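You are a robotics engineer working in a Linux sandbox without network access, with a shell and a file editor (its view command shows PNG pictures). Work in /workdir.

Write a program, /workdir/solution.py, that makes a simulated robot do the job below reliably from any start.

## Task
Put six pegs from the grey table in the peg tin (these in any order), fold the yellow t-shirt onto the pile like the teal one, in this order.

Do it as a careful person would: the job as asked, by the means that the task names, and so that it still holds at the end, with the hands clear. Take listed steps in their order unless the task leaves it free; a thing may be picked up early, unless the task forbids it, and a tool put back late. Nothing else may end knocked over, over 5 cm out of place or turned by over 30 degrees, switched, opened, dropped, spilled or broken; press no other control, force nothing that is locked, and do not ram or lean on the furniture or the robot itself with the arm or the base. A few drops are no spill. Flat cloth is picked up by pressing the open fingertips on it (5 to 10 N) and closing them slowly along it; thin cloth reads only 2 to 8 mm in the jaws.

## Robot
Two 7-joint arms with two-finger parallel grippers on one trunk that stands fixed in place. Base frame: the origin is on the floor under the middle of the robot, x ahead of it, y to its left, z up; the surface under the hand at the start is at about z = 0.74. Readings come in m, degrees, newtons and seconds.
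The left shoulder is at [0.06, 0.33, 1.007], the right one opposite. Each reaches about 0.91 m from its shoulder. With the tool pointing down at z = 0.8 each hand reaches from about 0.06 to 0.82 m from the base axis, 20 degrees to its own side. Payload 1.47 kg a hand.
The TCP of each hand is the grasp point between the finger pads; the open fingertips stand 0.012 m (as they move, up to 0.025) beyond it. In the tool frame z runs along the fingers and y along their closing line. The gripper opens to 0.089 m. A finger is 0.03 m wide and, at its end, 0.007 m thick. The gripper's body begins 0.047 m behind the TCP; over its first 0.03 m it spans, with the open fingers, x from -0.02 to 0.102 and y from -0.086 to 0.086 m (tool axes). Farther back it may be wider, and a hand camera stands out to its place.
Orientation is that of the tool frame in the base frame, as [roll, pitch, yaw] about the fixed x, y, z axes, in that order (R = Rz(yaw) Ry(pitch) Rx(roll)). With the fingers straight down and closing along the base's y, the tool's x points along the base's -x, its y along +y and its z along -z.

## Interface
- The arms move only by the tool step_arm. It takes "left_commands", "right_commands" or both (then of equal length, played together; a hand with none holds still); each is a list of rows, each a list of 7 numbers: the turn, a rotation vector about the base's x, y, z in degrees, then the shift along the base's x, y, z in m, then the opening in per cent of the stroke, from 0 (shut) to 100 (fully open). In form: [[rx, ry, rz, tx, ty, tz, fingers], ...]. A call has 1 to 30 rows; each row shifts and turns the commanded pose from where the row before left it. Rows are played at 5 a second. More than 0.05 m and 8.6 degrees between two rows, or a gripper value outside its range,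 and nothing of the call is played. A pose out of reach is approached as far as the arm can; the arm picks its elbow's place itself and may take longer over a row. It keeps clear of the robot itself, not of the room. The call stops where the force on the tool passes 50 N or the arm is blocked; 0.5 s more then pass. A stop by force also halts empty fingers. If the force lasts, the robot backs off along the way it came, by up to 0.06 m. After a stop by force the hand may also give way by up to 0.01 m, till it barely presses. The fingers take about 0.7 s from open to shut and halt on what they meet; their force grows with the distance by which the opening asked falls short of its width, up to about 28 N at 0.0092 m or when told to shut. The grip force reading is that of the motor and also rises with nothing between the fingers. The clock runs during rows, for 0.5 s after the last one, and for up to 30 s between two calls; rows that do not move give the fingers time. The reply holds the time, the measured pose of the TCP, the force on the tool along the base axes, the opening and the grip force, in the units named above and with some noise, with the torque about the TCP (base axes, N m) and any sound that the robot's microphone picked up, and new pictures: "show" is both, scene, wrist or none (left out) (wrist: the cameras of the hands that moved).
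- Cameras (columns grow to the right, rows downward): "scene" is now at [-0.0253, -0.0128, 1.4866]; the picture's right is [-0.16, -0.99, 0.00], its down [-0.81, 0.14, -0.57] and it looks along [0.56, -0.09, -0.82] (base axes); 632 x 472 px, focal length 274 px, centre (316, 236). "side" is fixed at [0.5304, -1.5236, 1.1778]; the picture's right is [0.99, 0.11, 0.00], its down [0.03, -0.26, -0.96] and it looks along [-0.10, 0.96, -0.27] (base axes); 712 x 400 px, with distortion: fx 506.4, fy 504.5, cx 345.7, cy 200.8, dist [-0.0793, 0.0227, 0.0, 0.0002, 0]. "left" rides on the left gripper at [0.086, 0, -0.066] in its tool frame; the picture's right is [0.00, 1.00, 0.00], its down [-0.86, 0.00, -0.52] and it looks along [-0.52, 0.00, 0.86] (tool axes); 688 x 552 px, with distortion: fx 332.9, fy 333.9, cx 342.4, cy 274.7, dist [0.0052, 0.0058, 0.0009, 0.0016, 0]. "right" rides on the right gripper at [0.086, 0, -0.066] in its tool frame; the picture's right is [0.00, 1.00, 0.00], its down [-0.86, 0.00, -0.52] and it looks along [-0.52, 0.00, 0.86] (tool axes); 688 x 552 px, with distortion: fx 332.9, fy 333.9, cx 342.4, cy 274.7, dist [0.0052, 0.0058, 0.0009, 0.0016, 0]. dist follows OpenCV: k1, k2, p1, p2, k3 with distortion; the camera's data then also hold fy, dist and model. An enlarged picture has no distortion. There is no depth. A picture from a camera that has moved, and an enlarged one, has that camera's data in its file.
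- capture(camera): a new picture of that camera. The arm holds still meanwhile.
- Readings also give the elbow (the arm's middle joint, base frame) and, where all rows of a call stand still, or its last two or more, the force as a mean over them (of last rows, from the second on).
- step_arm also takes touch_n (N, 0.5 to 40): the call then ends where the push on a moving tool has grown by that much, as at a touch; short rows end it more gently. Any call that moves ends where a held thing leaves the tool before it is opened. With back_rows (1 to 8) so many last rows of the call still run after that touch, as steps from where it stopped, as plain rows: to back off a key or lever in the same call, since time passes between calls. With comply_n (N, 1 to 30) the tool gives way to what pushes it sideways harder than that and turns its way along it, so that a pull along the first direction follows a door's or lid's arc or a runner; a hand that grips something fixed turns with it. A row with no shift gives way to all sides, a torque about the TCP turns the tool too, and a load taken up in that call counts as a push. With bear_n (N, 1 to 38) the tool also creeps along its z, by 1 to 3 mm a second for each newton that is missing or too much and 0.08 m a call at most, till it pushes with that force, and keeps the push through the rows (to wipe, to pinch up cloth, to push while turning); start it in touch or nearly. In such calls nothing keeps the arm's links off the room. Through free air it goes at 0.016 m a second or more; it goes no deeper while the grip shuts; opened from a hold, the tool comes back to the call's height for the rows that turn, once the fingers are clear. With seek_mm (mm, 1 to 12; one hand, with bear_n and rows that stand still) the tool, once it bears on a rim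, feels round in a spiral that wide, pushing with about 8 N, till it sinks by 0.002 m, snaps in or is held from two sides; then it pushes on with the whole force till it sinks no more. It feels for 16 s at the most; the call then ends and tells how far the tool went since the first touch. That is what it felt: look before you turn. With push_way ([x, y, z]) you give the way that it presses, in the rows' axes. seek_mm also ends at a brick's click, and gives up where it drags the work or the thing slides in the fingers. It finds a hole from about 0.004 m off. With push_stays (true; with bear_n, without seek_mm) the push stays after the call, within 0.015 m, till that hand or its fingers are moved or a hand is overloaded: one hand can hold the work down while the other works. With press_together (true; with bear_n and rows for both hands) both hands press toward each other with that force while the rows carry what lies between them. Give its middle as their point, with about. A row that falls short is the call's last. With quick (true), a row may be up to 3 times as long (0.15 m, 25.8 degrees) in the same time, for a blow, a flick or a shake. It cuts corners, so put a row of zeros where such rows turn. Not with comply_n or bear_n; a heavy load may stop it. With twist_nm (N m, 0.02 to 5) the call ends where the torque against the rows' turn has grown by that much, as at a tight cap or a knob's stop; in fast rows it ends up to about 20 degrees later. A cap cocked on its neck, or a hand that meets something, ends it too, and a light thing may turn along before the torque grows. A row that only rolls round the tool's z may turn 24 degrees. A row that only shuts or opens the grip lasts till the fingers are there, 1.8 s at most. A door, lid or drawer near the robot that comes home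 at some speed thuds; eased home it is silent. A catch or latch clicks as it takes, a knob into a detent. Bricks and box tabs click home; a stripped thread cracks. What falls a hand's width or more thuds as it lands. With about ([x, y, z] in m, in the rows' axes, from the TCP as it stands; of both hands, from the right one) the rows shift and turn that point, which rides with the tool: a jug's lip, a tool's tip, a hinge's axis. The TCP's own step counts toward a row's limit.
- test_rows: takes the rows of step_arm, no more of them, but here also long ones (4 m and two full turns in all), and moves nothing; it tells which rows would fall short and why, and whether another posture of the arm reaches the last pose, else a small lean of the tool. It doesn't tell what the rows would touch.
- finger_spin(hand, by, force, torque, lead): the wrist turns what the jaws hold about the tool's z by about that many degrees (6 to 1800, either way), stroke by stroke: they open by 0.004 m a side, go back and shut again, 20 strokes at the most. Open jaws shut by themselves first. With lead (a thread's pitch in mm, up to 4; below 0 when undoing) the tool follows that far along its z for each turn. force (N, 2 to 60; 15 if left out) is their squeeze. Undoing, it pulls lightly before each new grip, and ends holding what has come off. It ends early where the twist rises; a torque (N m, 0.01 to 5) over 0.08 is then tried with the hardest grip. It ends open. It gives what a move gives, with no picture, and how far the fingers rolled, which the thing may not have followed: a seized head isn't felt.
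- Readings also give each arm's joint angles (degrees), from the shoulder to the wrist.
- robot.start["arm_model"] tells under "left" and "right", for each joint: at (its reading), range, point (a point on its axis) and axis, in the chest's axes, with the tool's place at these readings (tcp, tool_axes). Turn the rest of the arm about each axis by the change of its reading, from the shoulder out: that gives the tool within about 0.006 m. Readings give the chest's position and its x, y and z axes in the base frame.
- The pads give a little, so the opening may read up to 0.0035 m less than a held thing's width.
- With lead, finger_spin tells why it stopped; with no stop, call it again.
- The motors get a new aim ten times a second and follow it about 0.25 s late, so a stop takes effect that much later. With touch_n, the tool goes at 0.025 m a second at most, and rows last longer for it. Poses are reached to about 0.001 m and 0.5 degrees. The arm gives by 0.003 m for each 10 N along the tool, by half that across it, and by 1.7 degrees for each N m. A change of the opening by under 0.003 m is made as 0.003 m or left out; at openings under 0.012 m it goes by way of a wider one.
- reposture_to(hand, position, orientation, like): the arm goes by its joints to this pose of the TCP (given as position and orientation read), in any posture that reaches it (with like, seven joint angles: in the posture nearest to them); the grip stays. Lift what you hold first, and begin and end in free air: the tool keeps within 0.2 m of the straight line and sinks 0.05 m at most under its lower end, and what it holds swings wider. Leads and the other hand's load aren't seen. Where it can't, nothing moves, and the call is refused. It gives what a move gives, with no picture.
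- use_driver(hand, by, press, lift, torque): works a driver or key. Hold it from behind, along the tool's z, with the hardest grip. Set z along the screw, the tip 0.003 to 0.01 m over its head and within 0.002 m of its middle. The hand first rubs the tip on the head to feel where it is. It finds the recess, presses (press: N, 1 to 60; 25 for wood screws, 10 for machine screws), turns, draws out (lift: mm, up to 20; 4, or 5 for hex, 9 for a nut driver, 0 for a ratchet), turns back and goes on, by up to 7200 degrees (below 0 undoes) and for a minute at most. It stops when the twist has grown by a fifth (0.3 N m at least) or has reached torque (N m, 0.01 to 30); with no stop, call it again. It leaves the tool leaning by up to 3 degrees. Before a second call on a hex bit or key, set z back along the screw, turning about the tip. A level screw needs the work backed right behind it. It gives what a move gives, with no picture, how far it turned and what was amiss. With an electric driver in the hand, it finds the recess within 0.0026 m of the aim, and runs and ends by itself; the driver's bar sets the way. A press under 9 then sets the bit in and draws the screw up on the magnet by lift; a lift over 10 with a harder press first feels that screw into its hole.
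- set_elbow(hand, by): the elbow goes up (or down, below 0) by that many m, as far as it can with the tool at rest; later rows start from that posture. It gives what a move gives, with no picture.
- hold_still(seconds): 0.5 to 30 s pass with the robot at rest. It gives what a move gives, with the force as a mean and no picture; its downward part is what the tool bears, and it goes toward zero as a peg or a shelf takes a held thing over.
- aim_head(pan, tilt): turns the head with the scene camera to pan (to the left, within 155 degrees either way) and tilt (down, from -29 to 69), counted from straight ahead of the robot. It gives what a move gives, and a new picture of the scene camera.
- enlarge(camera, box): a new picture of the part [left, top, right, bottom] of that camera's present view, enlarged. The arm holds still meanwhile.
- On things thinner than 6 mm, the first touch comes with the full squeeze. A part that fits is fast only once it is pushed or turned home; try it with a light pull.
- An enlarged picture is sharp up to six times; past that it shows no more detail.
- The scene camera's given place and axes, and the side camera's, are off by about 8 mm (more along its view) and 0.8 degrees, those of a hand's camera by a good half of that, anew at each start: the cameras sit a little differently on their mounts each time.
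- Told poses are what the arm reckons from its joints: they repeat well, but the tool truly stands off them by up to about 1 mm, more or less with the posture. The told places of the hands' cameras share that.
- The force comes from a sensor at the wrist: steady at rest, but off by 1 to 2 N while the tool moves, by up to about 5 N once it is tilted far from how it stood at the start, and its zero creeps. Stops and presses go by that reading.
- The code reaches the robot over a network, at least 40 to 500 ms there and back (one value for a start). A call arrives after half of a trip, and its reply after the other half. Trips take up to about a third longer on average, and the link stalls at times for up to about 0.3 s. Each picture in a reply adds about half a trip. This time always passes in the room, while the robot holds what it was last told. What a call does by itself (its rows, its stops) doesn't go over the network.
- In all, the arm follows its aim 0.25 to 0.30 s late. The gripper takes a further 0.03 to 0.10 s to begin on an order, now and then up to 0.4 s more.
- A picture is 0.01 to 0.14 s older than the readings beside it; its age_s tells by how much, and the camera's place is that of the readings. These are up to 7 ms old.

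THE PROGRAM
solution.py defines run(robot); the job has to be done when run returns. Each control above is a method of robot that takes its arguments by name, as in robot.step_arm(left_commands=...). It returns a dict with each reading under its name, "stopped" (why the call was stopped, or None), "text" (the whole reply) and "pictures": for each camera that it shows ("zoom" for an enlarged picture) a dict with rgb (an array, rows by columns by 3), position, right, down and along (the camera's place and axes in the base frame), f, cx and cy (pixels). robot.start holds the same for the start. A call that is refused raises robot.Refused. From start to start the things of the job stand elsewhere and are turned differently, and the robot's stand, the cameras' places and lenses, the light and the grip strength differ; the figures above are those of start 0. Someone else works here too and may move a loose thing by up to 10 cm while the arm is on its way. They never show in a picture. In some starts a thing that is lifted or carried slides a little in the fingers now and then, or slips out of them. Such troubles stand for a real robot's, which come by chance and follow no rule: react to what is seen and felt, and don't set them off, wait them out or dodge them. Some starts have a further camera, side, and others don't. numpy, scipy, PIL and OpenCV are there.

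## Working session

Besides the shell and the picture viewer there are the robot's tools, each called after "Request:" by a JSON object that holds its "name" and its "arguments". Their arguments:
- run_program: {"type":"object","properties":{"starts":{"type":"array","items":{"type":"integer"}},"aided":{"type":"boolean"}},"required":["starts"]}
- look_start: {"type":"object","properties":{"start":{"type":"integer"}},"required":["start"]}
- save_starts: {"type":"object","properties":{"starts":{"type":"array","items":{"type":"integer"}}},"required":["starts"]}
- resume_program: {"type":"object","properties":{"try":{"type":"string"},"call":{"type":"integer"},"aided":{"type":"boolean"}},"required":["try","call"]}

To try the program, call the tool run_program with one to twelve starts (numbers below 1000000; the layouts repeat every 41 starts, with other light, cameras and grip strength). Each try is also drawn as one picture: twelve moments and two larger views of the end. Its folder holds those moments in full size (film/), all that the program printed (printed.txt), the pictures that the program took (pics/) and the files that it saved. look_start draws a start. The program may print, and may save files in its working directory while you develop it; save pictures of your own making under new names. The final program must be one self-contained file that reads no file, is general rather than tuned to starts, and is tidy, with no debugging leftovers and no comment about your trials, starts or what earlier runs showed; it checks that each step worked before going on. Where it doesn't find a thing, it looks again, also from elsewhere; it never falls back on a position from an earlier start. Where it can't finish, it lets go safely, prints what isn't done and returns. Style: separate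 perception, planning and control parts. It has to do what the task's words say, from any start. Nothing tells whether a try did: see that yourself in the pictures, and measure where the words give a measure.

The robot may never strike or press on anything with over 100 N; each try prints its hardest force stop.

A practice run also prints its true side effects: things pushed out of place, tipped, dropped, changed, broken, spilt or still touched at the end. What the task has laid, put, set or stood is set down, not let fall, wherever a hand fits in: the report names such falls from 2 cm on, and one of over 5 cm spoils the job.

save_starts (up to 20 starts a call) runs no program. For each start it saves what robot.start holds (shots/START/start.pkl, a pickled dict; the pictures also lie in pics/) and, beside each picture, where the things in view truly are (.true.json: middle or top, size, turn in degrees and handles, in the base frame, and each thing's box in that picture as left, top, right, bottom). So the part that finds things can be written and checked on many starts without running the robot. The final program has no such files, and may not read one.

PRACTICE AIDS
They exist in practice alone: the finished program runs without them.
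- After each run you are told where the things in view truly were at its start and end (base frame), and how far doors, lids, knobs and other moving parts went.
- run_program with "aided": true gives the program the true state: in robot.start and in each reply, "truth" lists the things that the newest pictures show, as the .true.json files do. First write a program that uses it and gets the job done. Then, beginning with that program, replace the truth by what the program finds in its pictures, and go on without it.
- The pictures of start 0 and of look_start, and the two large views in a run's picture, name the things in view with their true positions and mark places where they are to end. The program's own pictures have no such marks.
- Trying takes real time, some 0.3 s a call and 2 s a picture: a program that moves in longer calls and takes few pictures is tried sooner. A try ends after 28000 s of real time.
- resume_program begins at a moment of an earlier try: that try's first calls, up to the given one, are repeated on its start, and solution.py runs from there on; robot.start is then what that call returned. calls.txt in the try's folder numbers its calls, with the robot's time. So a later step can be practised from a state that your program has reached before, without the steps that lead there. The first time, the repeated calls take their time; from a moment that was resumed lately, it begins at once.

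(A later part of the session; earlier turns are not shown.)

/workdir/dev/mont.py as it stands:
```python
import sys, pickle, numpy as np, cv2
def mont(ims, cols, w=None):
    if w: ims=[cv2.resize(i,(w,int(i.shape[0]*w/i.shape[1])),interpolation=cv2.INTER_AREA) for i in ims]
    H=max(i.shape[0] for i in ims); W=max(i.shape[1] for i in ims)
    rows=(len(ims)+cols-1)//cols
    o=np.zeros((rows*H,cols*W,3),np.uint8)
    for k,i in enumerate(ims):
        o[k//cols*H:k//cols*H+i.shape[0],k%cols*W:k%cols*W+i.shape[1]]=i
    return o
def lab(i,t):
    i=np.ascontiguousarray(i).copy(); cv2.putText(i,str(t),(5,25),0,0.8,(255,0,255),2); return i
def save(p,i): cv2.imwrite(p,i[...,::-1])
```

View /workdir/dev/m0.png

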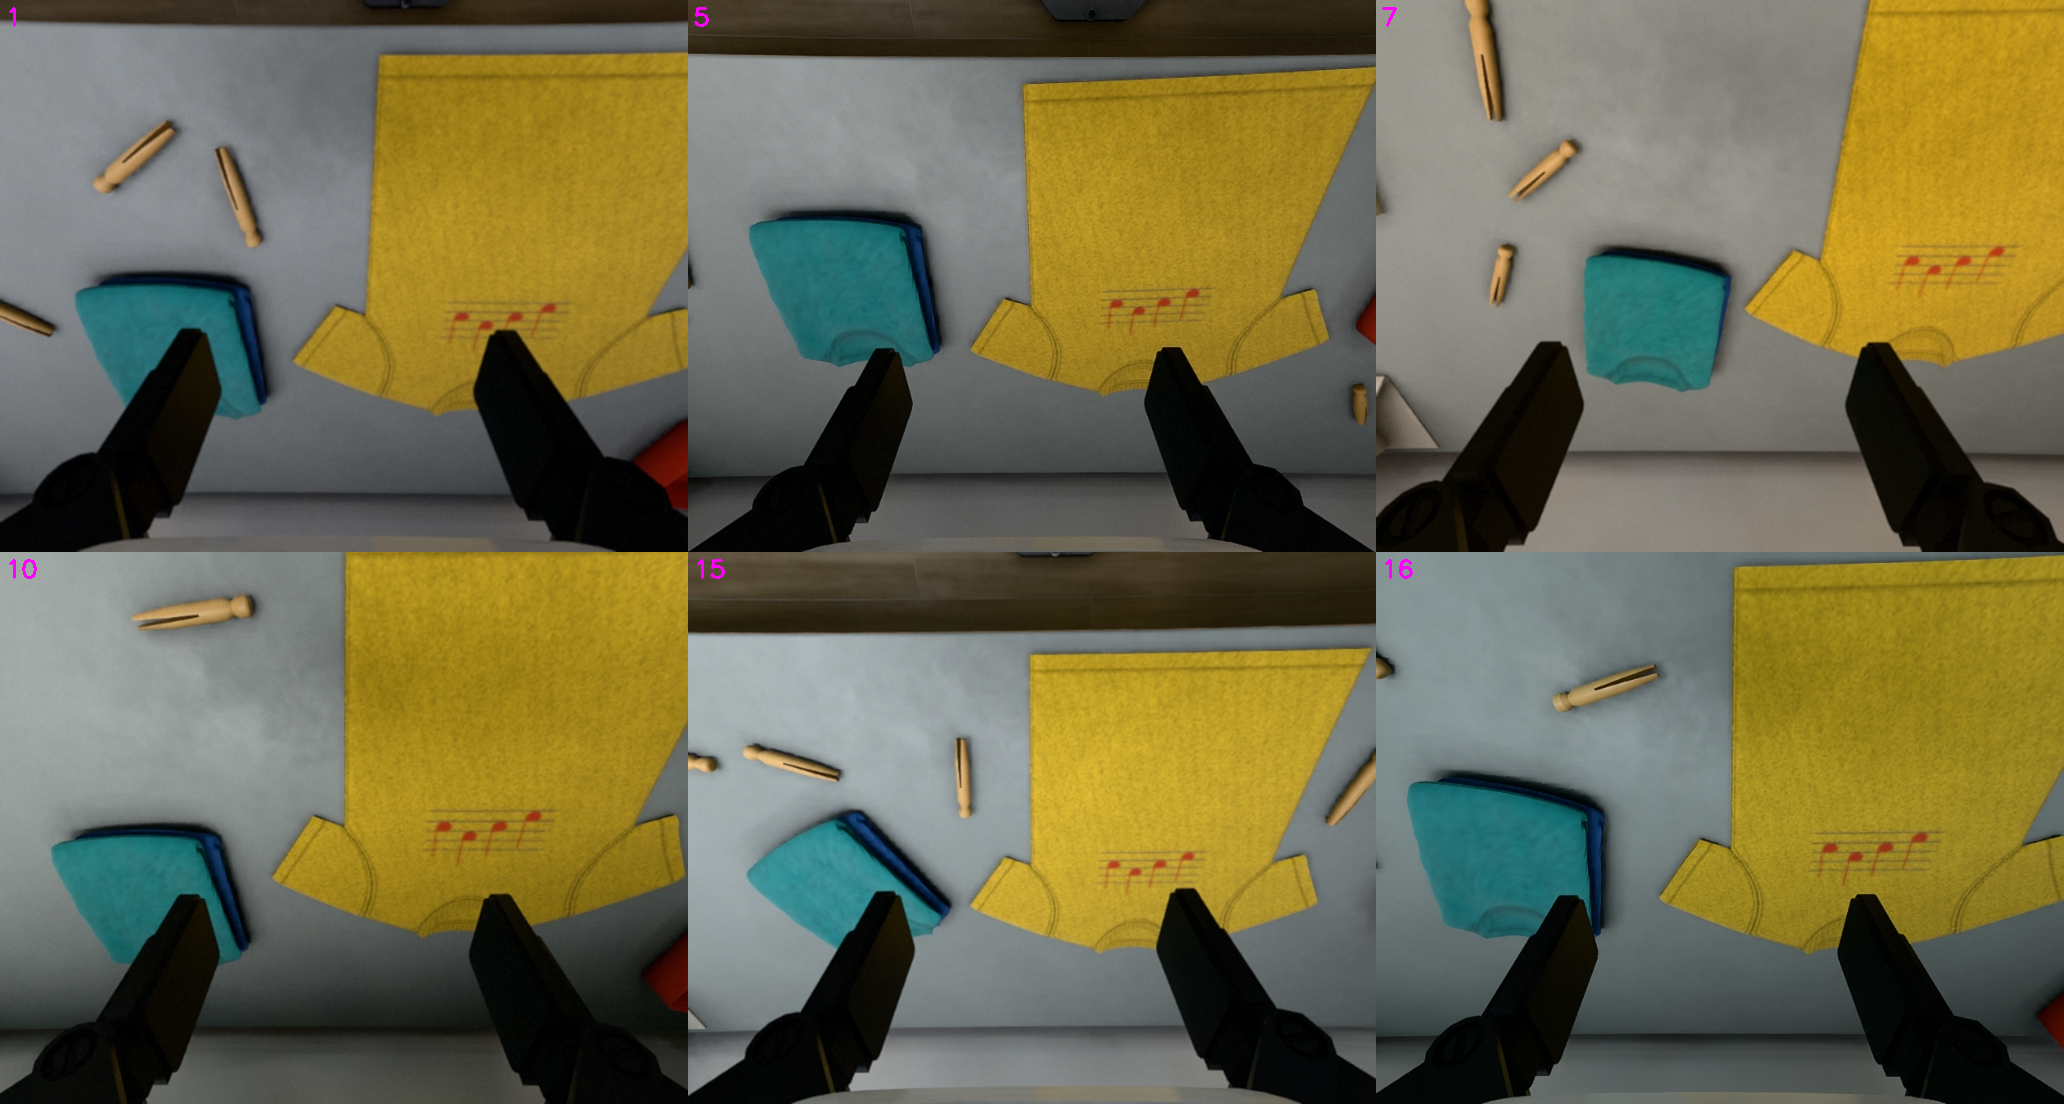

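View /workdir/runs/004_start7/pics/000_scene.png

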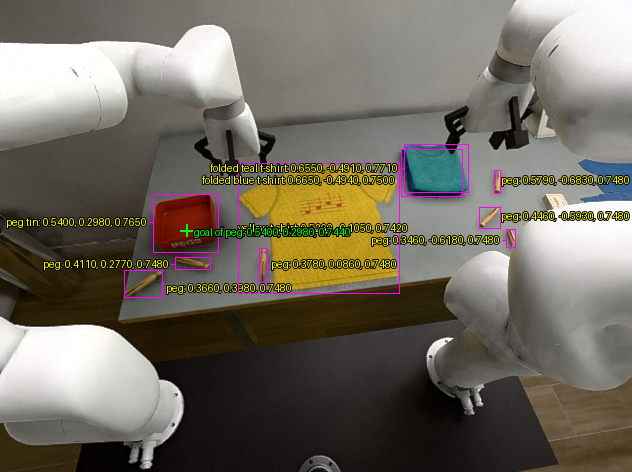

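```bash
cd /workdir; python3 -c "import mujoco; print(mujoco.__version__)"; cat > dev/base.py <<'E'
import time
import numpy as np
import cv2
from scipy.spatial.transform import Rotation as Rot, Slerp

HANDS = ("left", "right")
DOWN = np.diag([1.0, -1.0, -1.0])
STROKE = 0.0888


def tool(yaw, lean=0.0):
    """yaw: direction of tool x (camera side); lean: fingers lean toward +x side (deg)."""
    return Rot.from_euler("z", yaw, degrees=True).as_matrix() @ Rot.from_euler("y", -lean, degrees=True).as_matrix() @ DOWN


def tip_len(w):
    return 0.012 + np.sqrt(0.055 ** 2 - (w / 2 - 0.0089) ** 2) - 0.042


class Bot:
    def __init__(s, robot):
        s.r = robot
        s.last = robot.start
        s.grip = {h: (100.0 * min(1, s.last[h + "_opening"] / STROKE) if s.last[h + "_finger_force"] < 5 else 0.0) for h in HANDS}
        s.t0 = time.time()

    def pose(s, h):
        return np.array(s.last[h + "_position"]), Rot.from_euler("xyz", s.last[h + "_orientation"], degrees=True).as_matrix()

    def log(s, tag, hands=HANDS):
        L = s.last
        print(f"[{L['time_s']:.1f}s real {time.time()-s.t0:.0f}] {tag} stop={L['stopped']}")
        for h in hands:
            print("    ", h, L[h + "_position"], L[h + "_orientation"], "F", L[h + "_ft_force"], "o", L[h + "_opening"], L[h + "_finger_force"], "q", L[h + "_joint angles"])

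    def step(s, **k):
        s.last = s.r.step_arm(**k)
        return s.last

    def rows(s, h, poses, grips=None):
        p, R = s.pose(h)
        out = []
        for i, (q, Q) in enumerate(poses):
            if grips is not None:
                s.grip[h] = float(grips[i])
            out.append([*Rot.from_matrix(Q @ R.T).as_rotvec(degrees=True), *(np.array(q) - p), s.grip[h]])
            p, R = np.array(q), Q
        return [[float(v) for v in r] for r in out]

    def play(s, paths, grips=None, **k):
        rows = {h: s.rows(h, P, None if not grips or h not in grips else grips[h]) for h, P in paths.items()}
        n = len(next(iter(rows.values())))
        for i in range(0, n, 30):
            kk = dict(k)
            if i + 30 < n:
                kk.pop("show", None)
            s.step(**{h + "_commands": r[i:i + 30] for h, r in rows.items()}, **kk)
            if s.last["stopped"]:
                break
        return s.last

    def go(s, goals, speed=0.04, grip=None, **k):
        """goals: hand -> list of waypoints (p, R)."""
        goals = {h: (g if isinstance(g, list) else [g]) for h, g in goals.items()}
        cur = {h: s.pose(h) for h in goals}
        paths = {h: [] for h in goals}
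        for j in range(len(next(iter(goals.values())))):
            n = 1
            for h in goals:
                p, R = goals[h][j]
                R = cur[h][1] if R is None else R
                n = max(n, int(np.ceil(np.linalg.norm(np.array(p) - cur[h][0]) / speed)), int(np.ceil(np.degrees(Rot.from_matrix(R @ cur[h][1].T).magnitude()) / 8.3)))
            for h in goals:
                p, R = goals[h][j]
                R = cur[h][1] if R is None else R
                p = np.array(p, float)
                rv = Rot.from_matrix(R @ cur[h][1].T).as_rotvec()
                for i in range(1, n + 1):
                    paths[h].append((cur[h][0] + (p - cur[h][0]) * i / n, Rot.from_rotvec(rv * i / n).as_matrix() @ cur[h][1]))
                cur[h] = (p, R)
        if grip is not None:
            for h in goals:
                s.grip[h] = float(grip)
        return s.play(paths, **k)

    def fingers(s, hands, seq, **k):
        for h in hands:
            s.grip[h] = float(seq[-1])
        return s.step(**{h + "_commands": [[0, 0, 0, 0, 0, 0, float(g)] for g in seq] for h in hands}, **k)

    def snap(s, *cams):
        return [s.r.capture(camera=c)["pictures"][c] for c in cams]
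E
cat > dev/e1.py <<'E'

def run(robot):
    b = Bot(robot)
    xh, yc = 0.345, -0.005
    R = tool(180)
    b.go({"left": ([xh + 0.03, yc + 0.13, 0.80], R), "right": ([xh + 0.03, yc - 0.13, 0.80], R)}, grip=45)
    b.log("above")
    print(b.last["text"])
    b.snap("scene", "left")
    for h in HANDS:
        p, _ = b.pose(h)
        b.go({h: ([p[0], p[1], 0.755], R)}, speed=0.005, touch_n=3)
        b.log("touch", [h])
    b.fingers(HANDS, [45] * 3 + list(np.linspace(45, 0, 10)) + [0, 0], bear_n=7)
    b.log("pinch")
    print(b.last["text"])
    b.snap("left")
    b.go({h: (b.pose(h)[0] + [0, 0, 0.06], R) for h in HANDS}, speed=0.02)
    b.log("lift")
    b.snap("scene", "left", "side")
    b.go({h: (b.pose(h)[0] + [0.1, 0, 0.2], R) for h in HANDS}, speed=0.03)
    b.log("lift2")
    b.snap("scene", "side")
    b.go({h: (b.pose(h)[0] + [0.0, 0, 0.23], R) for h in HANDS}, speed=0.03)
    b.log("lift3")
    b.snap("scene", "side")
E
cat dev/base.py dev/e1.py > solution.py
```

```text
3.10.0
```

Request:
{"name": "run_program", "arguments": {"starts": [3], "aided": true}}

```text
start 3: the program ran to its end; ended at 21 s after 17 calls; force stops 0; side effects: line tee is still touched; picture: runs/005_start3/film.png
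truly, at the start (base frame, m): peg middle [0.43, -0.476, 0.748], turned 79.0 degrees; peg tin top [0.833, 0.454, 0.744], turned -88.0 degrees; peg middle [0.406, -0.281, 0.748], turned 30.0 degrees; peg middle [0.434, 0.494, 0.748], turned -81.0 degrees; peg middle [0.463, 0.272, 0.748], turned 92.0 degrees; peg middle [0.409, -0.195, 0.748], turned 12.0 degrees; peg middle [0.52, 0.339, 0.748], turned -116.0 degrees; yellow t-shirt middle [0.576, -0.005, 0.742], its own corners (two of the hem, then the upper outer ends) [[0.344, 0.162, 0.742], [0.345, -0.171, 0.742], [0.691, -0.257, 0.743], [0.691, 0.248, 0.743]], the middle of its top edge [0.779, -0.005, 0.742], 100% lying open; peg tin middle [0.833, 0.454, 0.765], turned -88.0 degrees
truly, at the end (base frame, m): peg middle [0.43, -0.476, 0.748], turned 79.0 degrees; peg tin top [0.833, 0.454, 0.744], turned -88.0 degrees; peg middle [0.406, -0.281, 0.748], turned 30.0 degrees; peg middle [0.434, 0.494, 0.748], turned -81.0 degrees; peg middle [0.463, 0.272, 0.748], turned 92.0 degrees; peg middle [0.409, -0.195, 0.748], turned 12.0 degrees; peg middle [0.52, 0.339, 0.748], turned -116.0 degrees; yellow t-shirt middle [0.494, -0.006, 1.05], its own corners (two of the hem, then the upper outer ends) [[0.447, 0.132, 1.234], [0.445, -0.144, 1.207], [0.486, -0.189, 0.914], [0.459, 0.166, 0.917]], the middle of its top edge [0.482, -0.006, 0.851], 17% lying open
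ped in row 10 (right hand): the force on the tool changed by as much as was asked; the commanded pose now lies on the row's line, as far along as the tool got
     right [0.3748, -0.1353, 0.7656] [-179.9, -0.2, 179.8] F [0.2, -0.1, 1.9] o 0.0405 0.3 q [45.4, 6.3, -13.1, 149.5, 3.5, 24.7, -150.6]
[13.7s real 151] pinch stop=None
     left [0.3755, 0.123, 0.767] [-179.9, 0.3, 179.6] F [-0.5, -2.8, 6.3] o 0.0041 27.8 q [126.9, -59.7, -96.0, 141.8, -74.6, 63.0, -96.9]
     right [0.376, -0.1332, 0.7656] [179.4, 0.2, -179.9] F [0.8, 2.4, 7.2] o 0.0041 28.0 q [44.9, 6.3, -12.6, 149.6, 4.4, 23.8, -151.7]
time_s: 13.7
left_position: [0.3755, 0.123, 0.767]
left_orientation: [-179.9, 0.3, 179.6]
left_ft_force: [-0.5, -2.8, 6.3]
left_mean force: [-0.3, -1.36, 6.76]
left_moment: [-0.05, 0.03, -0.01]
left_opening: 0.0041
left_finger_force: 27.8
left_joint angles: [126.9, -59.7, -96.0, 141.8, -74.6, 63.0, -96.9]
left_elbow: [0.2551, 0.5031, 1.1501]
right_position: [0.376, -0.1332, 0.7656]
right_orientation: [179.4, 0.2, -179.9]
right_ft_force: [0.8, 2.4, 7.2]
right_mean force: [-0.08, 1.29, 6.83]
right_moment: [0.12, 0.05, -0.03]
right_opening: 0.0041
right_finger_force: 28.0
right_joint angles: [44.9, 6.3, -12.6, 149.6, 4.4, 23.8, -151.7]
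right_elbow: [0.1272, -0.2789, 1.2931]
left joints allow a turn about the tool's z of: [80.0, -310.0]
right joints allow a turn about the tool's z of: [360.0, -20.0]
chest position: [-0.0001, 0.0002, 1.0069]
chest axes: [[1.0, 0.0, 0.0002], [0.0, 1.0, 0.0], [-0.0002, 0.0, 1.0]]
head pan, tilt: [1.8, 50.7]
[15.0s real 182] lift stop=None
     left [0.3754, 0.124, 0.8244] [-179.7, -0.2, -179.9] F [0.1, -2.9, -0.2] o 0.0041 28.1 q [121.6, -58.0, -84.9, 141.3, -65.0, 68.3, -100.4]
     right [0.3749, -0.1349, 0.8225] [-179.7, -0.3, 179.8] F [0.2, 2.9, -0.1] o 0.0041 27.5 q [44.6, -3.8, -12.9, 148.1, -1.6, 36.0, -146.7]
[17.7s real 240] lift2 stop=None
     left [0.4747, 0.1248, 1.024] [179.9, -0.2, -180.0] F [0.4, -3.3, -0.4] o 0.0041 27.9 q [128.7, -50.8, -72.3, 106.9, -47.5, 92.6, -117.2]
     right [0.4752, -0.135, 1.0222] [-179.9, -0.1, 179.9] F [0.3, 3.2, 0.1] o 0.0041 27.4 q [41.3, -3.8, -15.7, 111.9, -1.1, 71.9, -153.9]
[20.2s real 282] lift3 stop=None
     left [0.4752, 0.1244, 1.2542] [179.9, -0.2, -180.0] F [0.3, -3.4, -0.6] o 0.0041 27.9 q [161.3, -32.7, -86.4, 48.8, -41.4, 125.6, -131.5]
     right [0.4744, -0.1353, 1.2522] [-180.0, -0.1, -179.9] F [0.1, 2.9, -0.2] o 0.0041 28.0 q [37.3, 10.4, -15.5, 55.3, 3.1, 114.8, -156.9]
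```

```bash
cd /workdir; ls runs/005_start3 runs/005_start3/*/ | head -70; cat runs/005_start3/calls.txt | cut -c1-200; grep -A2 '^\[' runs/005_start3/printed.txt | cut -c1-220 | head -14; grep -i truth runs/005_start3/printed.txt | head
```

```text
runs/005_start3:
calls.txt
film
film.png
pics
printed.txt
solution.py

runs/005_start3/film/:
00_0s.png
01_3s.png
02_3s.png
03_8s.png
04_14s.png
05_14s.png
06_15s.png
07_15s.png
08_18s.png
09_20s.png
10_20s.png
11_21s.png

runs/005_start3/pics/:
000_left.json
000_left.png
000_right.json
000_right.png
000_scene.json
000_scene.png
000_side.json
000_side.png
002_scene.json
002_scene.png
003_left.json
003_left.png
009_left.json
009_left.png
011_scene.json
011_scene.png
012_left.json
012_left.png
013_side.json
013_side.png
015_scene.json
015_scene.png
016_side.json
016_side.png
018_scene.json
018_scene.png
019_side.json
019_side.png
1 2.6 s step_arm
2 2.7 s capture
3 2.8 s capture
4 5.2 s step_arm
5 7.8 s step_arm
6 13.7 s step_arm
7 13.8 s capture
8 15.0 s step_arm
9 15.1 s capture
10 15.3 s capture
11 15.4 s capture
12 17.7 s step_arm
13 17.8 s capture
14 18.0 s capture
15 20.2 s step_arm
16 20.4 s capture
17 20.5 s capture
[2.6s real 3] above stop=None
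     left [0.3741, 0.1246, 0.7998] [179.9, 0.0, -179.8] F [0.0, 0.0, 0.0] o 0.0396 0.0 q [123.6, -58.5, -89.4, 142.0, -68.9, 66.1, -98.5]
     right [0.3747, -0.1359, 0.8004] [-179.8, -0.3, 179.8] F [0.0, 0.0, 0.1] o 0.0405 0.0 q [45.9, -0.2, -14.2, 149.0, -0.1, 31.6, -148.0]
--
[5.2s real 22] touch stop=stopped in row 9 (left hand): the force on the tool changed by as much as was asked; the commanded pose now lies on the row's line, as far along as the tool got
     left [0.3752, 0.1246, 0.7668] [180.0, 0.0, 179.7] F [0.3, -0.2, 1.8] o 0.0396 0.5 q [126.7, -59.9, -96.0, 141.8, -74.4, 63.3, -97.1]
[7.8s real 58] touch stop=stopped in row 10 (right hand): the force on the tool changed by as much as was asked; the commanded pose now lies on the row's line, as far along as the tool got
     right [0.3748, -0.1353, 0.7656] [-179.9, -0.2, 179.8] F [0.2, -0.1, 1.9] o 0.0405 0.3 q [45.4, 6.3, -13.1, 149.5, 3.5, 24.7, -150.6]
[13.7s real 151] pinch stop=None
     left [0.3755, 0.123, 0.767] [-179.9, 0.3, 179.6] F [-0.5, -2.8, 6.3] o 0.0041 27.8 q [126.9, -59.7, -96.0, 141.8, -74.6, 63.0, -96.9]
     right [0.376, -0.1332, 0.7656] [179.4, 0.2, -179.9] F [0.8, 2.4, 7.2] o 0.0041 28.0 q [44.9, 6.3, -12.6, 149.6, 4.4, 23.8, -151.7]
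--
[15.0s real 182] lift stop=None
     left [0.3754, 0.124, 0.8244] [-179.7, -0.2, -179.9] F [0.1, -2.9, -0.2] o 0.0041 28.1 q [121.6, -58.0, -84.9, 141.3, -65.0, 68.3, -100.4]
```

View /workdir/runs/005_start3/film.png

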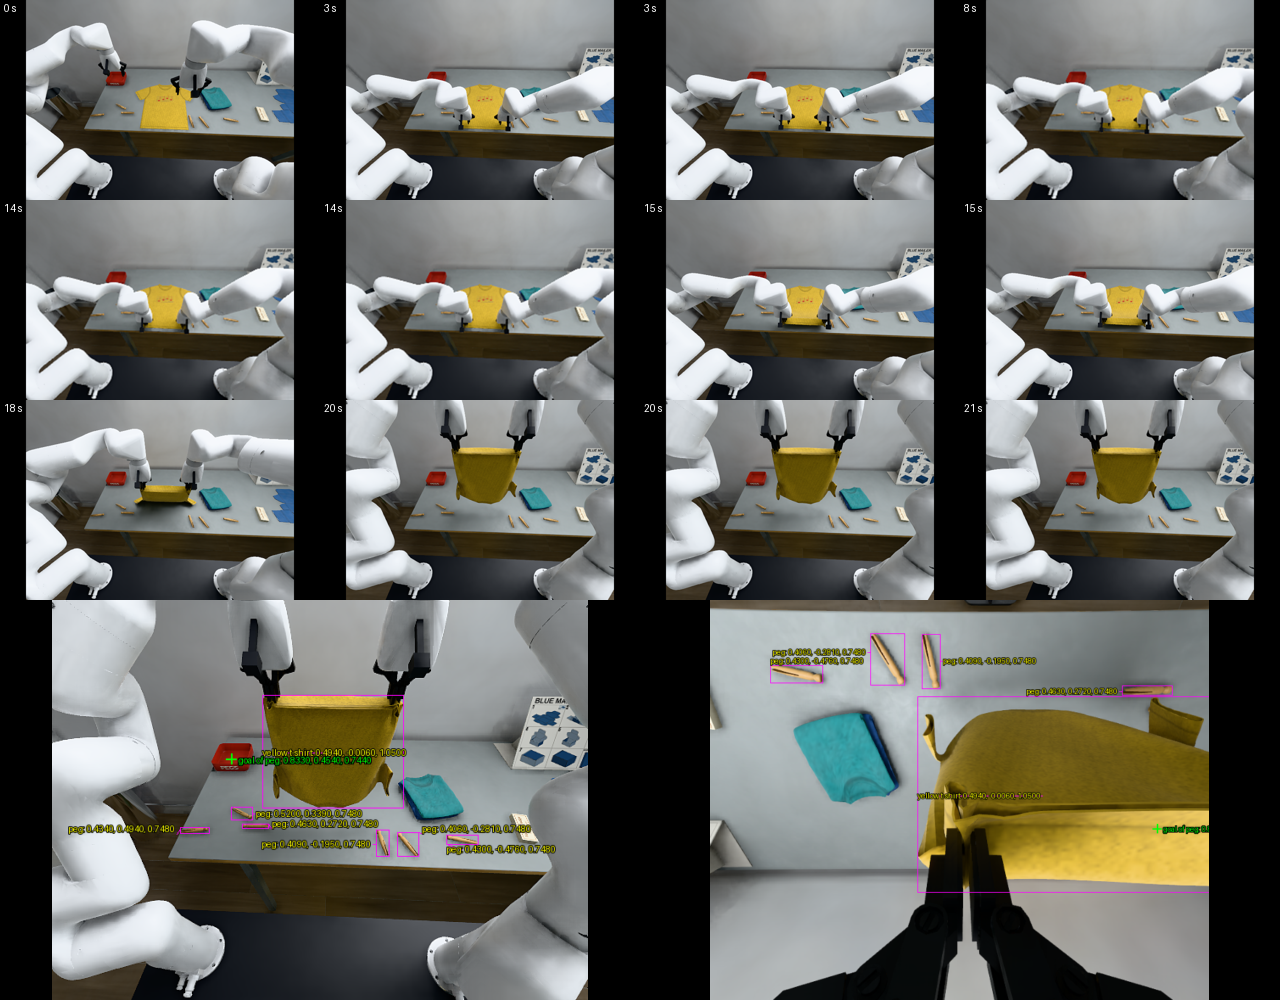

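```bash
cd /workdir; cat > dev/show.py <<'E'
import sys,glob,os; sys.path.insert(0,'/workdir/dev')
from mont import *
# usage: show.py run cols width names...
run=sorted(glob.glob(f'/workdir/runs/{sys.argv[1]}*'))[0]; cols=int(sys.argv[2]); w=int(sys.argv[3])
ims=[]
for n in sys.argv[4:]:
    box=None
    if ':' in n: n,b=n.split(':'); box=[int(v) for v in b.split(',')]
    for f in sorted(glob.glob(f'{run}/pics/{n}*.png') or glob.glob(f'{run}/{n}*.png')):
        i=cv2.imread(f)[...,::-1]
        if box: i=i[box[1]:box[3],box[0]:box[2]]
        i=cv2.resize(i,(w,int(i.shape[0]*w/i.shape[1])),interpolation=cv2.INTER_AREA if w<i.shape[1] else cv2.INTER_CUBIC)
        i=np.ascontiguousarray(i); cv2.putText(i,os.path.basename(f)[:-4],(4,14),0,0.45,(255,0,255),1)
        ims.append(i)
save('/workdir/dev/m0.png',mont(ims,cols))
E
python3 dev/show.py 005 3 600 003 009 012 013:300,120,560,280 016:300,100,560,260 019:280,0,600,260
```

```text
(no output)
```

View /workdir/dev/m0.png

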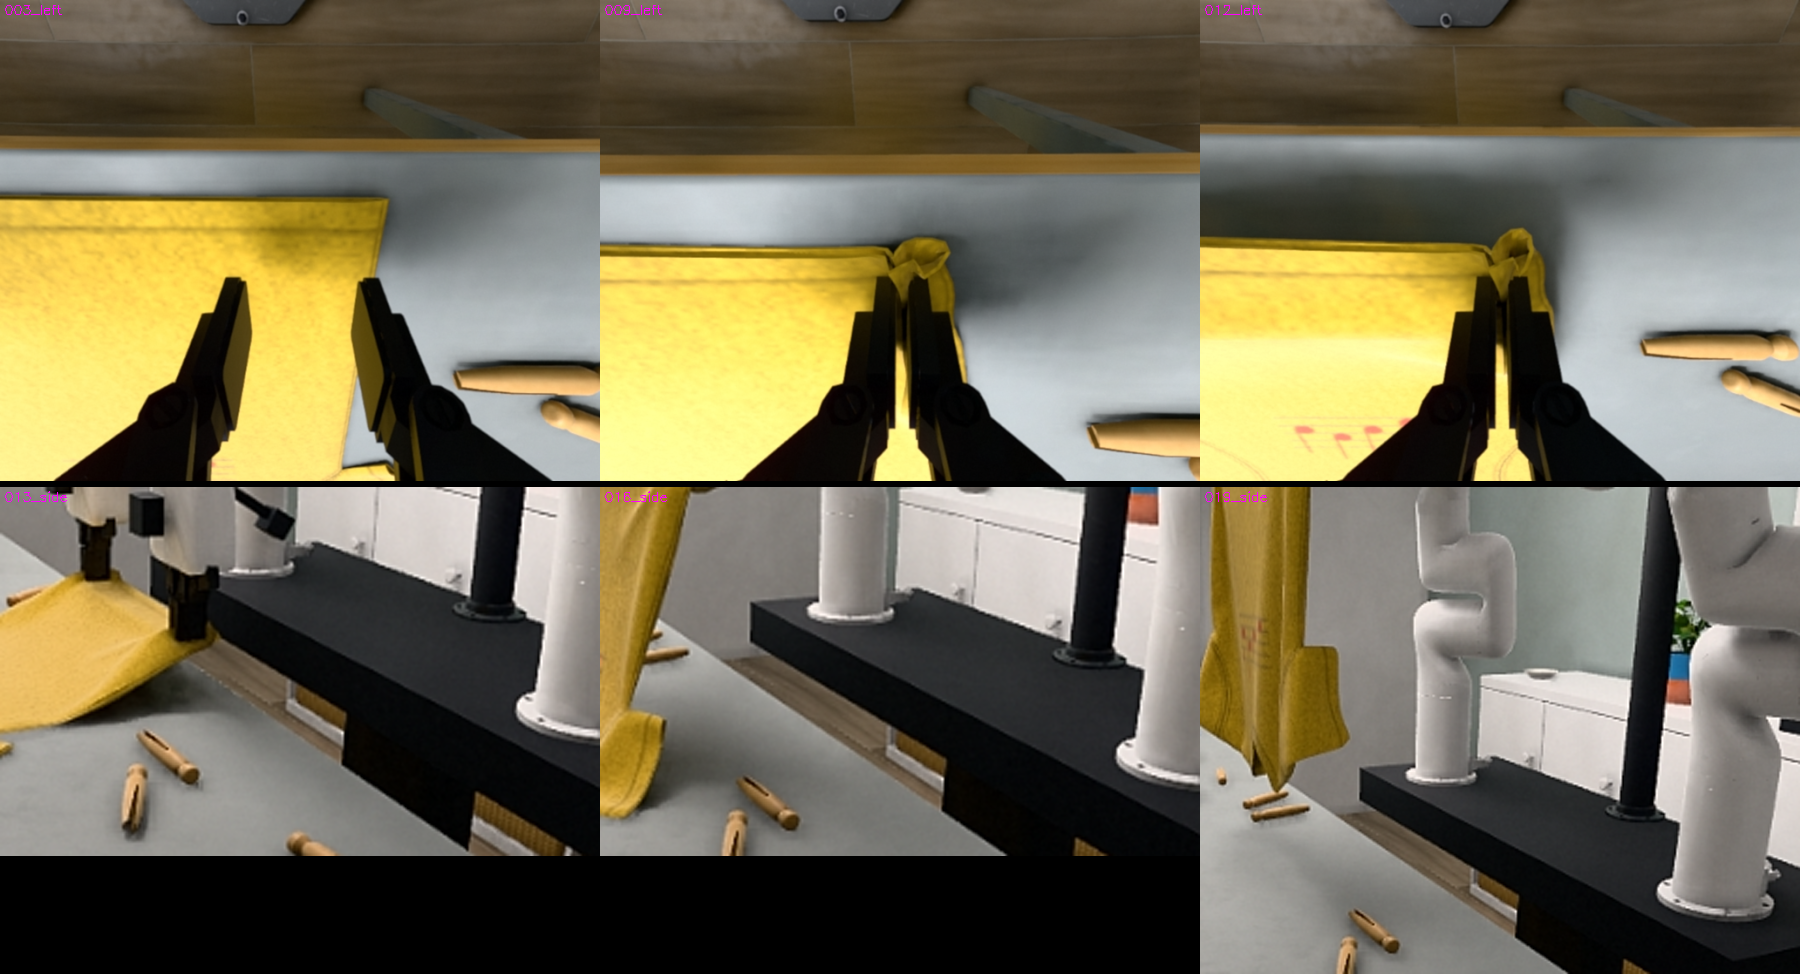

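Request:
{"name": "run_program", "arguments": {"starts": [11,18,19]}}

```text
start 11: the program ran to its end; ended at 32 s after 28 calls; force stops 0; side effects: none; picture: runs/006_start11/film.png
truly, at the start (base frame, m): peg middle [0.501, 0.53, 0.748], turned -145.0 degrees; peg tin top [0.809, 0.446, 0.744], turned -74.0 degrees; peg middle [0.329, 0.522, 0.748], turned 139.0 degrees; peg middle [0.563, 0.431, 0.748], turned -129.0 degrees; peg middle [0.362, -0.406, 0.748], turned 32.0 degrees; peg middle [0.29, -0.28, 0.748], turned 70.0 degrees; peg middle [0.451, -0.527, 0.748], turned 113.0 degrees; yellow t-shirt middle [0.476, 0.045, 0.742], its own corners (two of the hem, then the upper outer ends) [[0.245, 0.212, 0.742], [0.245, -0.121, 0.742], [0.591, -0.207, 0.743], [0.591, 0.297, 0.743]], the middle of its top edge [0.679, 0.045, 0.742], 100% lying open; folded teal t-shirt middle [0.587, -0.336, 0.771], turned -98.0 degrees; folded blue t-shirt middle [0.597, -0.34, 0.75], turned -100.0 degrees
truly, at the end (base frame, m): peg middle [0.501, 0.53, 0.748], turned -145.0 degrees; peg tin top [0.809, 0.446, 0.744], turned -74.0 degrees; peg middle [0.329, 0.522, 0.748], turned 139.0 degrees; peg middle [0.563, 0.431, 0.748], turned -129.0 degrees; peg middle [0.362, -0.406, 0.748], turned 32.0 degrees; peg middle [0.29, -0.28, 0.748], turned 70.0 degrees; peg middle [0.451, -0.527, 0.748], turned 113.0 degrees; yellow t-shirt middle [0.476, 0.02, 0.744], its own corners (two of the hem, then the upper outer ends) [[0.242, 0.154, 0.742], [0.246, -0.042, 0.741], [0.588, 0.038, 0.741], [0.589, 0.243, 0.742]], the middle of its top edge [0.676, -0.006, 0.742], 80% lying open
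wall 1798116579.9712148
[0.0s real 0] start stop=None
     l [0.4392, 0.2994, 0.9642] [-180.0, 0.0, -0.0] F [0.0, 0.0, 0.0] o 0.0888 0.0 q [26, -19, -19, 132, -7, 67, -169]
     r [0.447, -0.1188, 0.9935] [180.0, -0.0, -0.0] F [0.0, 0.0, 0.0] o 0.0888 0.1 q [42, -7, -13, 116, -2, 71, -150]
[2.9s real 5] above stop=None
     l [0.2793, -0.0471, 0.81] [-180.0, -0.0, -0.0] F [-0.4, 0.3, -0.2] o 0.0355 0.1 q [48, 6, 12, 134, -2, 40, -119]
     r [0.6349, -0.0472, 0.8097] [180.0, 0.0, -0.0] F [-0.2, -0.1, 0.0] o 0.0355 0.1 q [34, 42, -10, 80, 8, 59, -158]
[11.9s real 123] pinch stop=None
     l [0.2821, -0.0482, 0.7429] [-180.0, 0.0, -0.0] F [-1.1, 1.4, 8.4] o 0.0041 27.9 q [48, 16, 11, 136, -6, 29, -116]
     r [0.6367, -0.0459, 0.7422] [180.0, 0.0, 0.0] F [-0.2, -0.2, 6.2] o 0.0044 4.1 q [34, 48, -10, 82, 10, 51, -159]
[13.7s real 149] up stop=None
     l [0.2787, 0.075, 0.8945] [-180.0, -0.0, 0.0] F [-0.3, -0.3, -0.4] o 0.0041 28.0 q [41, -23, 8, 148, 4, 55, -134]
     r [0.6335, 0.0724, 0.8946] [180.0, -0.0, -0.0] F [-0.9, 0.0, -1.0] o 0.0041 3.5 q [37, 60, -7, 33, 6, 87, -147]
[20.8s real 286] down stop=None
     l [0.2806, -0.0869, 0.7529] [-180.0, 0.0, -0.0] F [-0.2, 0.2, -0.1] o 0.0041 28.0 q [48, 19, 14, 128, -9, 33, -112]
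     r [0.6349, -0.0866, 0.7518] [180.0, 0.0, 0.0] F [-0.5, 0.1, 0.3] o 0.0041 3.6 q [31, 43, -10, 88, 10, 50, -163]
[25.6s real 344] released stop=None
     l [0.2796, -0.1162, 0.9401] [-180.0, 0.0, -0.0] F [-0.4, -0.1, 0.1] o 0.0181 0.0 q [46, 6, 19, 111, -2, 63, -115]
     r [0.6351, -0.1177, 0.9408] [180.0, -0.0, 0.0] F [-0.4, 0.0, 0.1] o 0.0181 0.0 q [29, 29, -12, 78, 6, 73, -164]
[30.8s real 361] end stop=None
     l [0.4006, 0.3999, 1.0397] [-180.0, -0.0, 0.0] F [-0.2, -0.1, 0.1] o 0.0181 0.0 q [30, -31, -32, 125, -16, 83, -175]
     r [0.2995, -0.0989, 1.0894] [180.0, -0.0, -0.0] F [-0.4, 0.4, 0.2] o 0.0181 0.2 q [44, -27, 0, 118, 0, 89, -136]
wall 1798116941.3635733

start 18: the program ran to its end; ended at 38 s after 28 calls; force stops 0; side effects: none; picture: runs/006_start18/film.png
truly, at the start (base frame, m): peg middle [0.295, 0.455, 0.748], turned 19.0 degrees; peg tin top [0.767, 0.456, 0.744], turned 117.0 degrees; peg middle [0.589, -0.55, 0.748], turned -173.0 degrees; peg middle [0.568, 0.393, 0.748], turned -11.0 degrees; peg middle [0.557, 0.543, 0.748], turned -163.0 degrees; peg middle [0.357, -0.291, 0.748], turned 72.0 degrees; peg middle [0.469, -0.535, 0.748], turned 159.0 degrees; yellow t-shirt middle [0.476, 0.045, 0.742], its own corners (two of the hem, then the upper outer ends) [[0.245, 0.212, 0.742], [0.245, -0.121, 0.742], [0.591, -0.207, 0.743], [0.591, 0.297, 0.743]], the middle of its top edge [0.679, 0.045, 0.742], 100% lying open; folded teal t-shirt middle [0.537, -0.354, 0.771], turned -101.0 degrees; folded blue t-shirt middle [0.547, -0.356, 0.75], turned -104.0 degrees
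truly, at the end (base frame, m): peg middle [0.295, 0.455, 0.748], turned 19.0 degrees; peg tin top [0.767, 0.456, 0.744], turned 117.0 degrees; peg middle [0.589, -0.55, 0.748], turned -173.0 degrees; peg middle [0.568, 0.393, 0.748], turned -11.0 degrees; peg middle [0.557, 0.543, 0.748], turned -163.0 degrees; peg middle [0.357, -0.291, 0.748], turned 72.0 degrees; peg middle [0.469, -0.535, 0.748], turned 159.0 degrees; yellow t-shirt middle [0.478, 0.023, 0.744], its own corners (two of the hem, then the upper outer ends) [[0.249, 0.163, 0.746], [0.247, -0.034, 0.741], [0.589, 0.043, 0.741], [0.598, 0.242, 0.742]], the middle of its top edge [0.677, -0.007, 0.742], 80% lying open
wall 1798116581.363581
[0.0s real 0] start stop=None
     l [0.3896, 0.2488, 1.0567] [-180.0, -0.0, 0.0] F [0.0, 0.0, 0.0] o 0.0888 0.1 q [35, -28, -16, 124, -8, 84, -158]
     r [0.4476, -0.1163, 1.0158] [180.0, -0.0, -0.0] F [0.0, 0.0, 0.0] o 0.0888 0.0 q [36, -7, -7, 112, -1, 75, -150]
[3.5s real 6] above stop=None
     l [0.2793, -0.0471, 0.8103] [-180.0, -0.0, -0.0] F [-0.1, 0.0, 0.0] o 0.0355 0.0 q [51, 6, 9, 134, -1, 40, -119]
     r [0.635, -0.0471, 0.8112] [180.0, 0.0, -0.0] F [-0.1, -0.2, 0.2] o 0.0355 0.1 q [30, 41, -5, 80, 4, 59, -156]
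[12.6s real 123] pinch stop=None
     l [0.2818, -0.0488, 0.7427] [-180.0, 0.0, -0.0] F [0.3, -0.8, 5.3] o 0.0053 3.8 q [50, 16, 9, 136, -5, 29, -117]
     r [0.6366, -0.0463, 0.7415] [180.0, 0.0, 0.0] F [-0.5, -0.8, 6.4] o 0.0056 3.9 q [30, 47, -6, 82, 5, 51, -156]
[14.5s real 150] up stop=None
     l [0.2789, 0.0751, 0.8956] [-180.0, -0.0, 0.0] F [0.0, 0.1, -0.1] o 0.0048 3.1 q [44, -23, 5, 147, 2, 56, -132]
     r [0.6337, 0.0734, 0.8951] [180.0, -0.0, -0.0] F [-0.2, 0.3, 0.8] o 0.0032 28.0 q [36, 59, -3, 34, 2, 86, -146]
[23.6s real 326] down stop=None
     l [0.2802, -0.0875, 0.752] [-179.0, 0.0, 35.0] F [0.2, 0.3, 0.6] o 0.0036 27.9 q [58, 45, 14, 87, -21, 84, -100]
     r [0.6349, -0.0863, 0.7528] [180.0, 0.0, 35.0] F [-0.5, 0.3, 0.0] o 0.0032 27.6 q [-26, 52, 46, 101, 1, 33, -175]
[30.2s real 410] released stop=None
     l [0.28, -0.1169, 0.9397] [-180.0, 0.0, -0.0] F [0.1, -0.1, 0.1] o 0.0175 0.0 q [44, 6, 21, 111, -2, 64, -114]
     r [0.6348, -0.1172, 0.94] [180.0, -0.0, -0.0] F [-0.1, 0.2, 0.1] o 0.018 0.1 q [-10, 36, 44, 77, -24, 77, -146]
[36.5s real 426] end stop=None
     l [0.4, 0.4004, 1.0395] [-180.0, -0.0, 0.0] F [0.1, -0.1, -0.1] o 0.0175 0.0 q [31, -31, -32, 125, -16, 83, -175]
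     r [0.2998, -0.0997, 1.0907] [180.0, 0.0, -0.0] F [-0.1, 0.1, 0.2] o 0.018 0.1 q [-14, -39, 38, 117, 22, 95, -161]
wall 1798117007.4818425

start 19: the program ran to its end; ended at 26 s after 18 calls; force stops 0; side effects: none; picture: runs/006_start19/film.png
truly, at the start (base frame, m): peg middle [0.339, 0.309, 0.748], turned 43.0 degrees; peg middle [0.361, -0.236, 0.748], turned 92.0 degrees; peg middle [0.508, 0.512, 0.748], turned 119.0 degrees; peg middle [0.479, -0.566, 0.748], turned 159.0 degrees; peg middle [0.381, -0.385, 0.748], turned -97.0 degrees; peg middle [0.388, 0.538, 0.748], turned -155.0 degrees; yellow t-shirt middle [0.476, 0.045, 0.742], its own corners (two of the hem, then the upper outer ends) [[0.245, 0.212, 0.742], [0.245, -0.121, 0.742], [0.591, -0.207, 0.743], [0.591, 0.297, 0.743]], the middle of its top edge [0.679, 0.045, 0.742], 100% lying open; folded teal t-shirt middle [0.547, -0.381, 0.771], turned -105.0 degrees
truly, at the end (base frame, m): peg middle [0.339, 0.309, 0.748], turned 43.0 degrees; peg tin top [0.761, 0.483, 0.744], turned -40.0 degrees; peg middle [0.361, -0.236, 0.748], turned 92.0 degrees; peg middle [0.508, 0.512, 0.748], turned 119.0 degrees; peg middle [0.479, -0.566, 0.748], turned 159.0 degrees; peg middle [0.381, -0.385, 0.748], turned -97.0 degrees; peg middle [0.388, 0.538, 0.748], turned -155.0 degrees; yellow t-shirt middle [0.477, 0.068, 0.745], its own corners (two of the hem, then the upper outer ends) [[0.247, 0.197, 0.742], [0.246, 0.037, 0.759], [0.604, 0.05, 0.76], [0.594, 0.277, 0.742]], the middle of its top edge [0.678, 0.024, 0.742], 72% lying open
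wall 1798116578.937077
[0.0s real 0] start stop=None
     l [0.394, 0.2429, 1.0359] [-180.0, 0.0, -0.0] F [0.0, 0.0, 0.0] o 0.0888 0.0 q [36, -28, -16, 126, -8, 80, -158]
     r [0.3785, -0.1001, 1.0461] [180.0, 0.0, -0.0] F [0.0, 0.0, 0.0] o 0.0888 0.0 q [50, -17, -12, 117, -4, 80, -141]
[3.4s real 6] above stop=None
     l [0.2749, -0.1107, 0.8092] [-180.0, -0.0, -0.0] F [0.0, 0.1, 0.0] o 0.0307 0.1 q [54, 15, 10, 122, -4, 43, -114]
     r [0.5954, -0.1694, 0.8108] [180.0, 0.0, -0.0] F [0.0, 0.3, 0.0] o 0.0307 0.0 q [33, 27, -19, 105, 11, 50, -171]
[12.8s real 136] pinch stop=None
     l [0.2757, -0.1099, 0.7426] [-180.0, 0.0, 0.0] F [-0.1, 1.9, 6.7] o 0.0048 4.5 q [55, 23, 9, 124, -7, 33, -111]
     r [0.5963, -0.1688, 0.743] [180.0, 0.0, 1.0] F [0.4, 0.6, 6.7] o 0.0037 6.3 q [29, 33, -13, 107, 12, 40, -172]
[15.7s real 177] down stop=None
     l [0.2747, 0.0205, 0.7485] [-180.0, -0.0, -0.0] F [-0.1, 0.3, 1.4] o 0.0048 4.5 q [46, 6, 9, 148, -2, 26, -123]
     r [0.5934, 0.0786, 0.7476] [180.0, -0.0, -0.0] F [-0.3, 0.2, 1.9] o 0.0033 5.6 q [44, 54, -10, 68, 9, 58, -147]
[20.4s real 214] released stop=None
     l [0.2744, 0.0199, 0.9525] [-180.0, -0.0, 0.0] F [-0.1, -0.2, -0.2] o 0.0181 0.1 q [46, -18, 9, 134, 3, 65, -128]
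     r [0.5944, 0.0795, 0.9501] [180.0, -0.0, 0.0] F [-0.1, -0.2, 0.0] o 0.0181 0.0 q [41, 47, -8, 47, 6, 86, -145]
[25.1s real 228] end stop=None
     l [0.4, 0.3996, 1.0399] [-180.0, 0.0, -0.0] F [-0.2, 0.1, -0.2] o 0.0181 0.0 q [36, -34, -36, 125, -19, 84, -172]
     r [0.3014, -0.0993, 1.0911] [180.0, 0.0, -0.0] F [-0.1, 0.2, 0.3] o 0.0181 0.1 q [51, -27, -5, 118, -2, 89, -134]
wall 1798116807.0824995
```

```bash
cd /workdir; sed -n '5p;15p;25p' dev/load.txt; grep -H wall runs/*/printed.txt
```

```text
0.02 0.04 0.00 2/128 1550
0.02 0.03 0.00 1/140 1594
0.00 0.02 0.00 1/136 1614
runs/006_start11/printed.txt:wall 1798116579.9712148
runs/006_start11/printed.txt:wall 1798116941.3635733
runs/006_start18/printed.txt:wall 1798116581.363581
runs/006_start18/printed.txt:wall 1798117007.4818425
runs/006_start19/printed.txt:wall 1798116578.937077
runs/006_start19/printed.txt:wall 1798116807.0824995
```

```bash
cd /workdir; cat runs/006_start11/calls.txt | grep step | tr '\n' ';'; ls runs/006_start11/pics/*.png | xargs -n1 basename | tr '\n' ' '; python3 - <<'E'
import sys,glob; sys.path.insert(0,'dev')
from mont import *
ims=[]
for s in (11,18,19):
    L=sorted(glob.glob(f'runs/006_start{s}/pics/*_left.png'))[1:]
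    R=sorted(glob.glob(f'runs/006_start{s}/pics/*_right.png'))[1:]
    fs=(L[:3]+[R[-1]]) if s!=19 else [L[0],L[1],R[0],R[-1]]
    for f in fs: ims.append(lab(cv2.imread(f)[...,::-1],f'{s} '+f.split('/')[-1]))
save('dev/m0.png',mont(ims,4,480))
E
```

```text
1 2.9 s step_arm;2 4.3 s step_arm;3 11.9 s step_arm;4 13.7 s step_arm;9 17.5 s step_arm;14 20.8 s step_arm;19 23.6 s step_arm;20 25.6 s step_arm;25 30.8 s step_arm;000_left.png 000_right.png 000_scene.png 000_side.png 006_scene.png 007_side.png 008_left.png 009_right.png 011_scene.png 012_side.png 013_left.png 014_right.png 016_scene.png 017_side.png 018_left.png 019_right.png 022_scene.png 023_side.png 024_left.png 025_right.png 027_scene.png 028_side.png 029_right.png 
```

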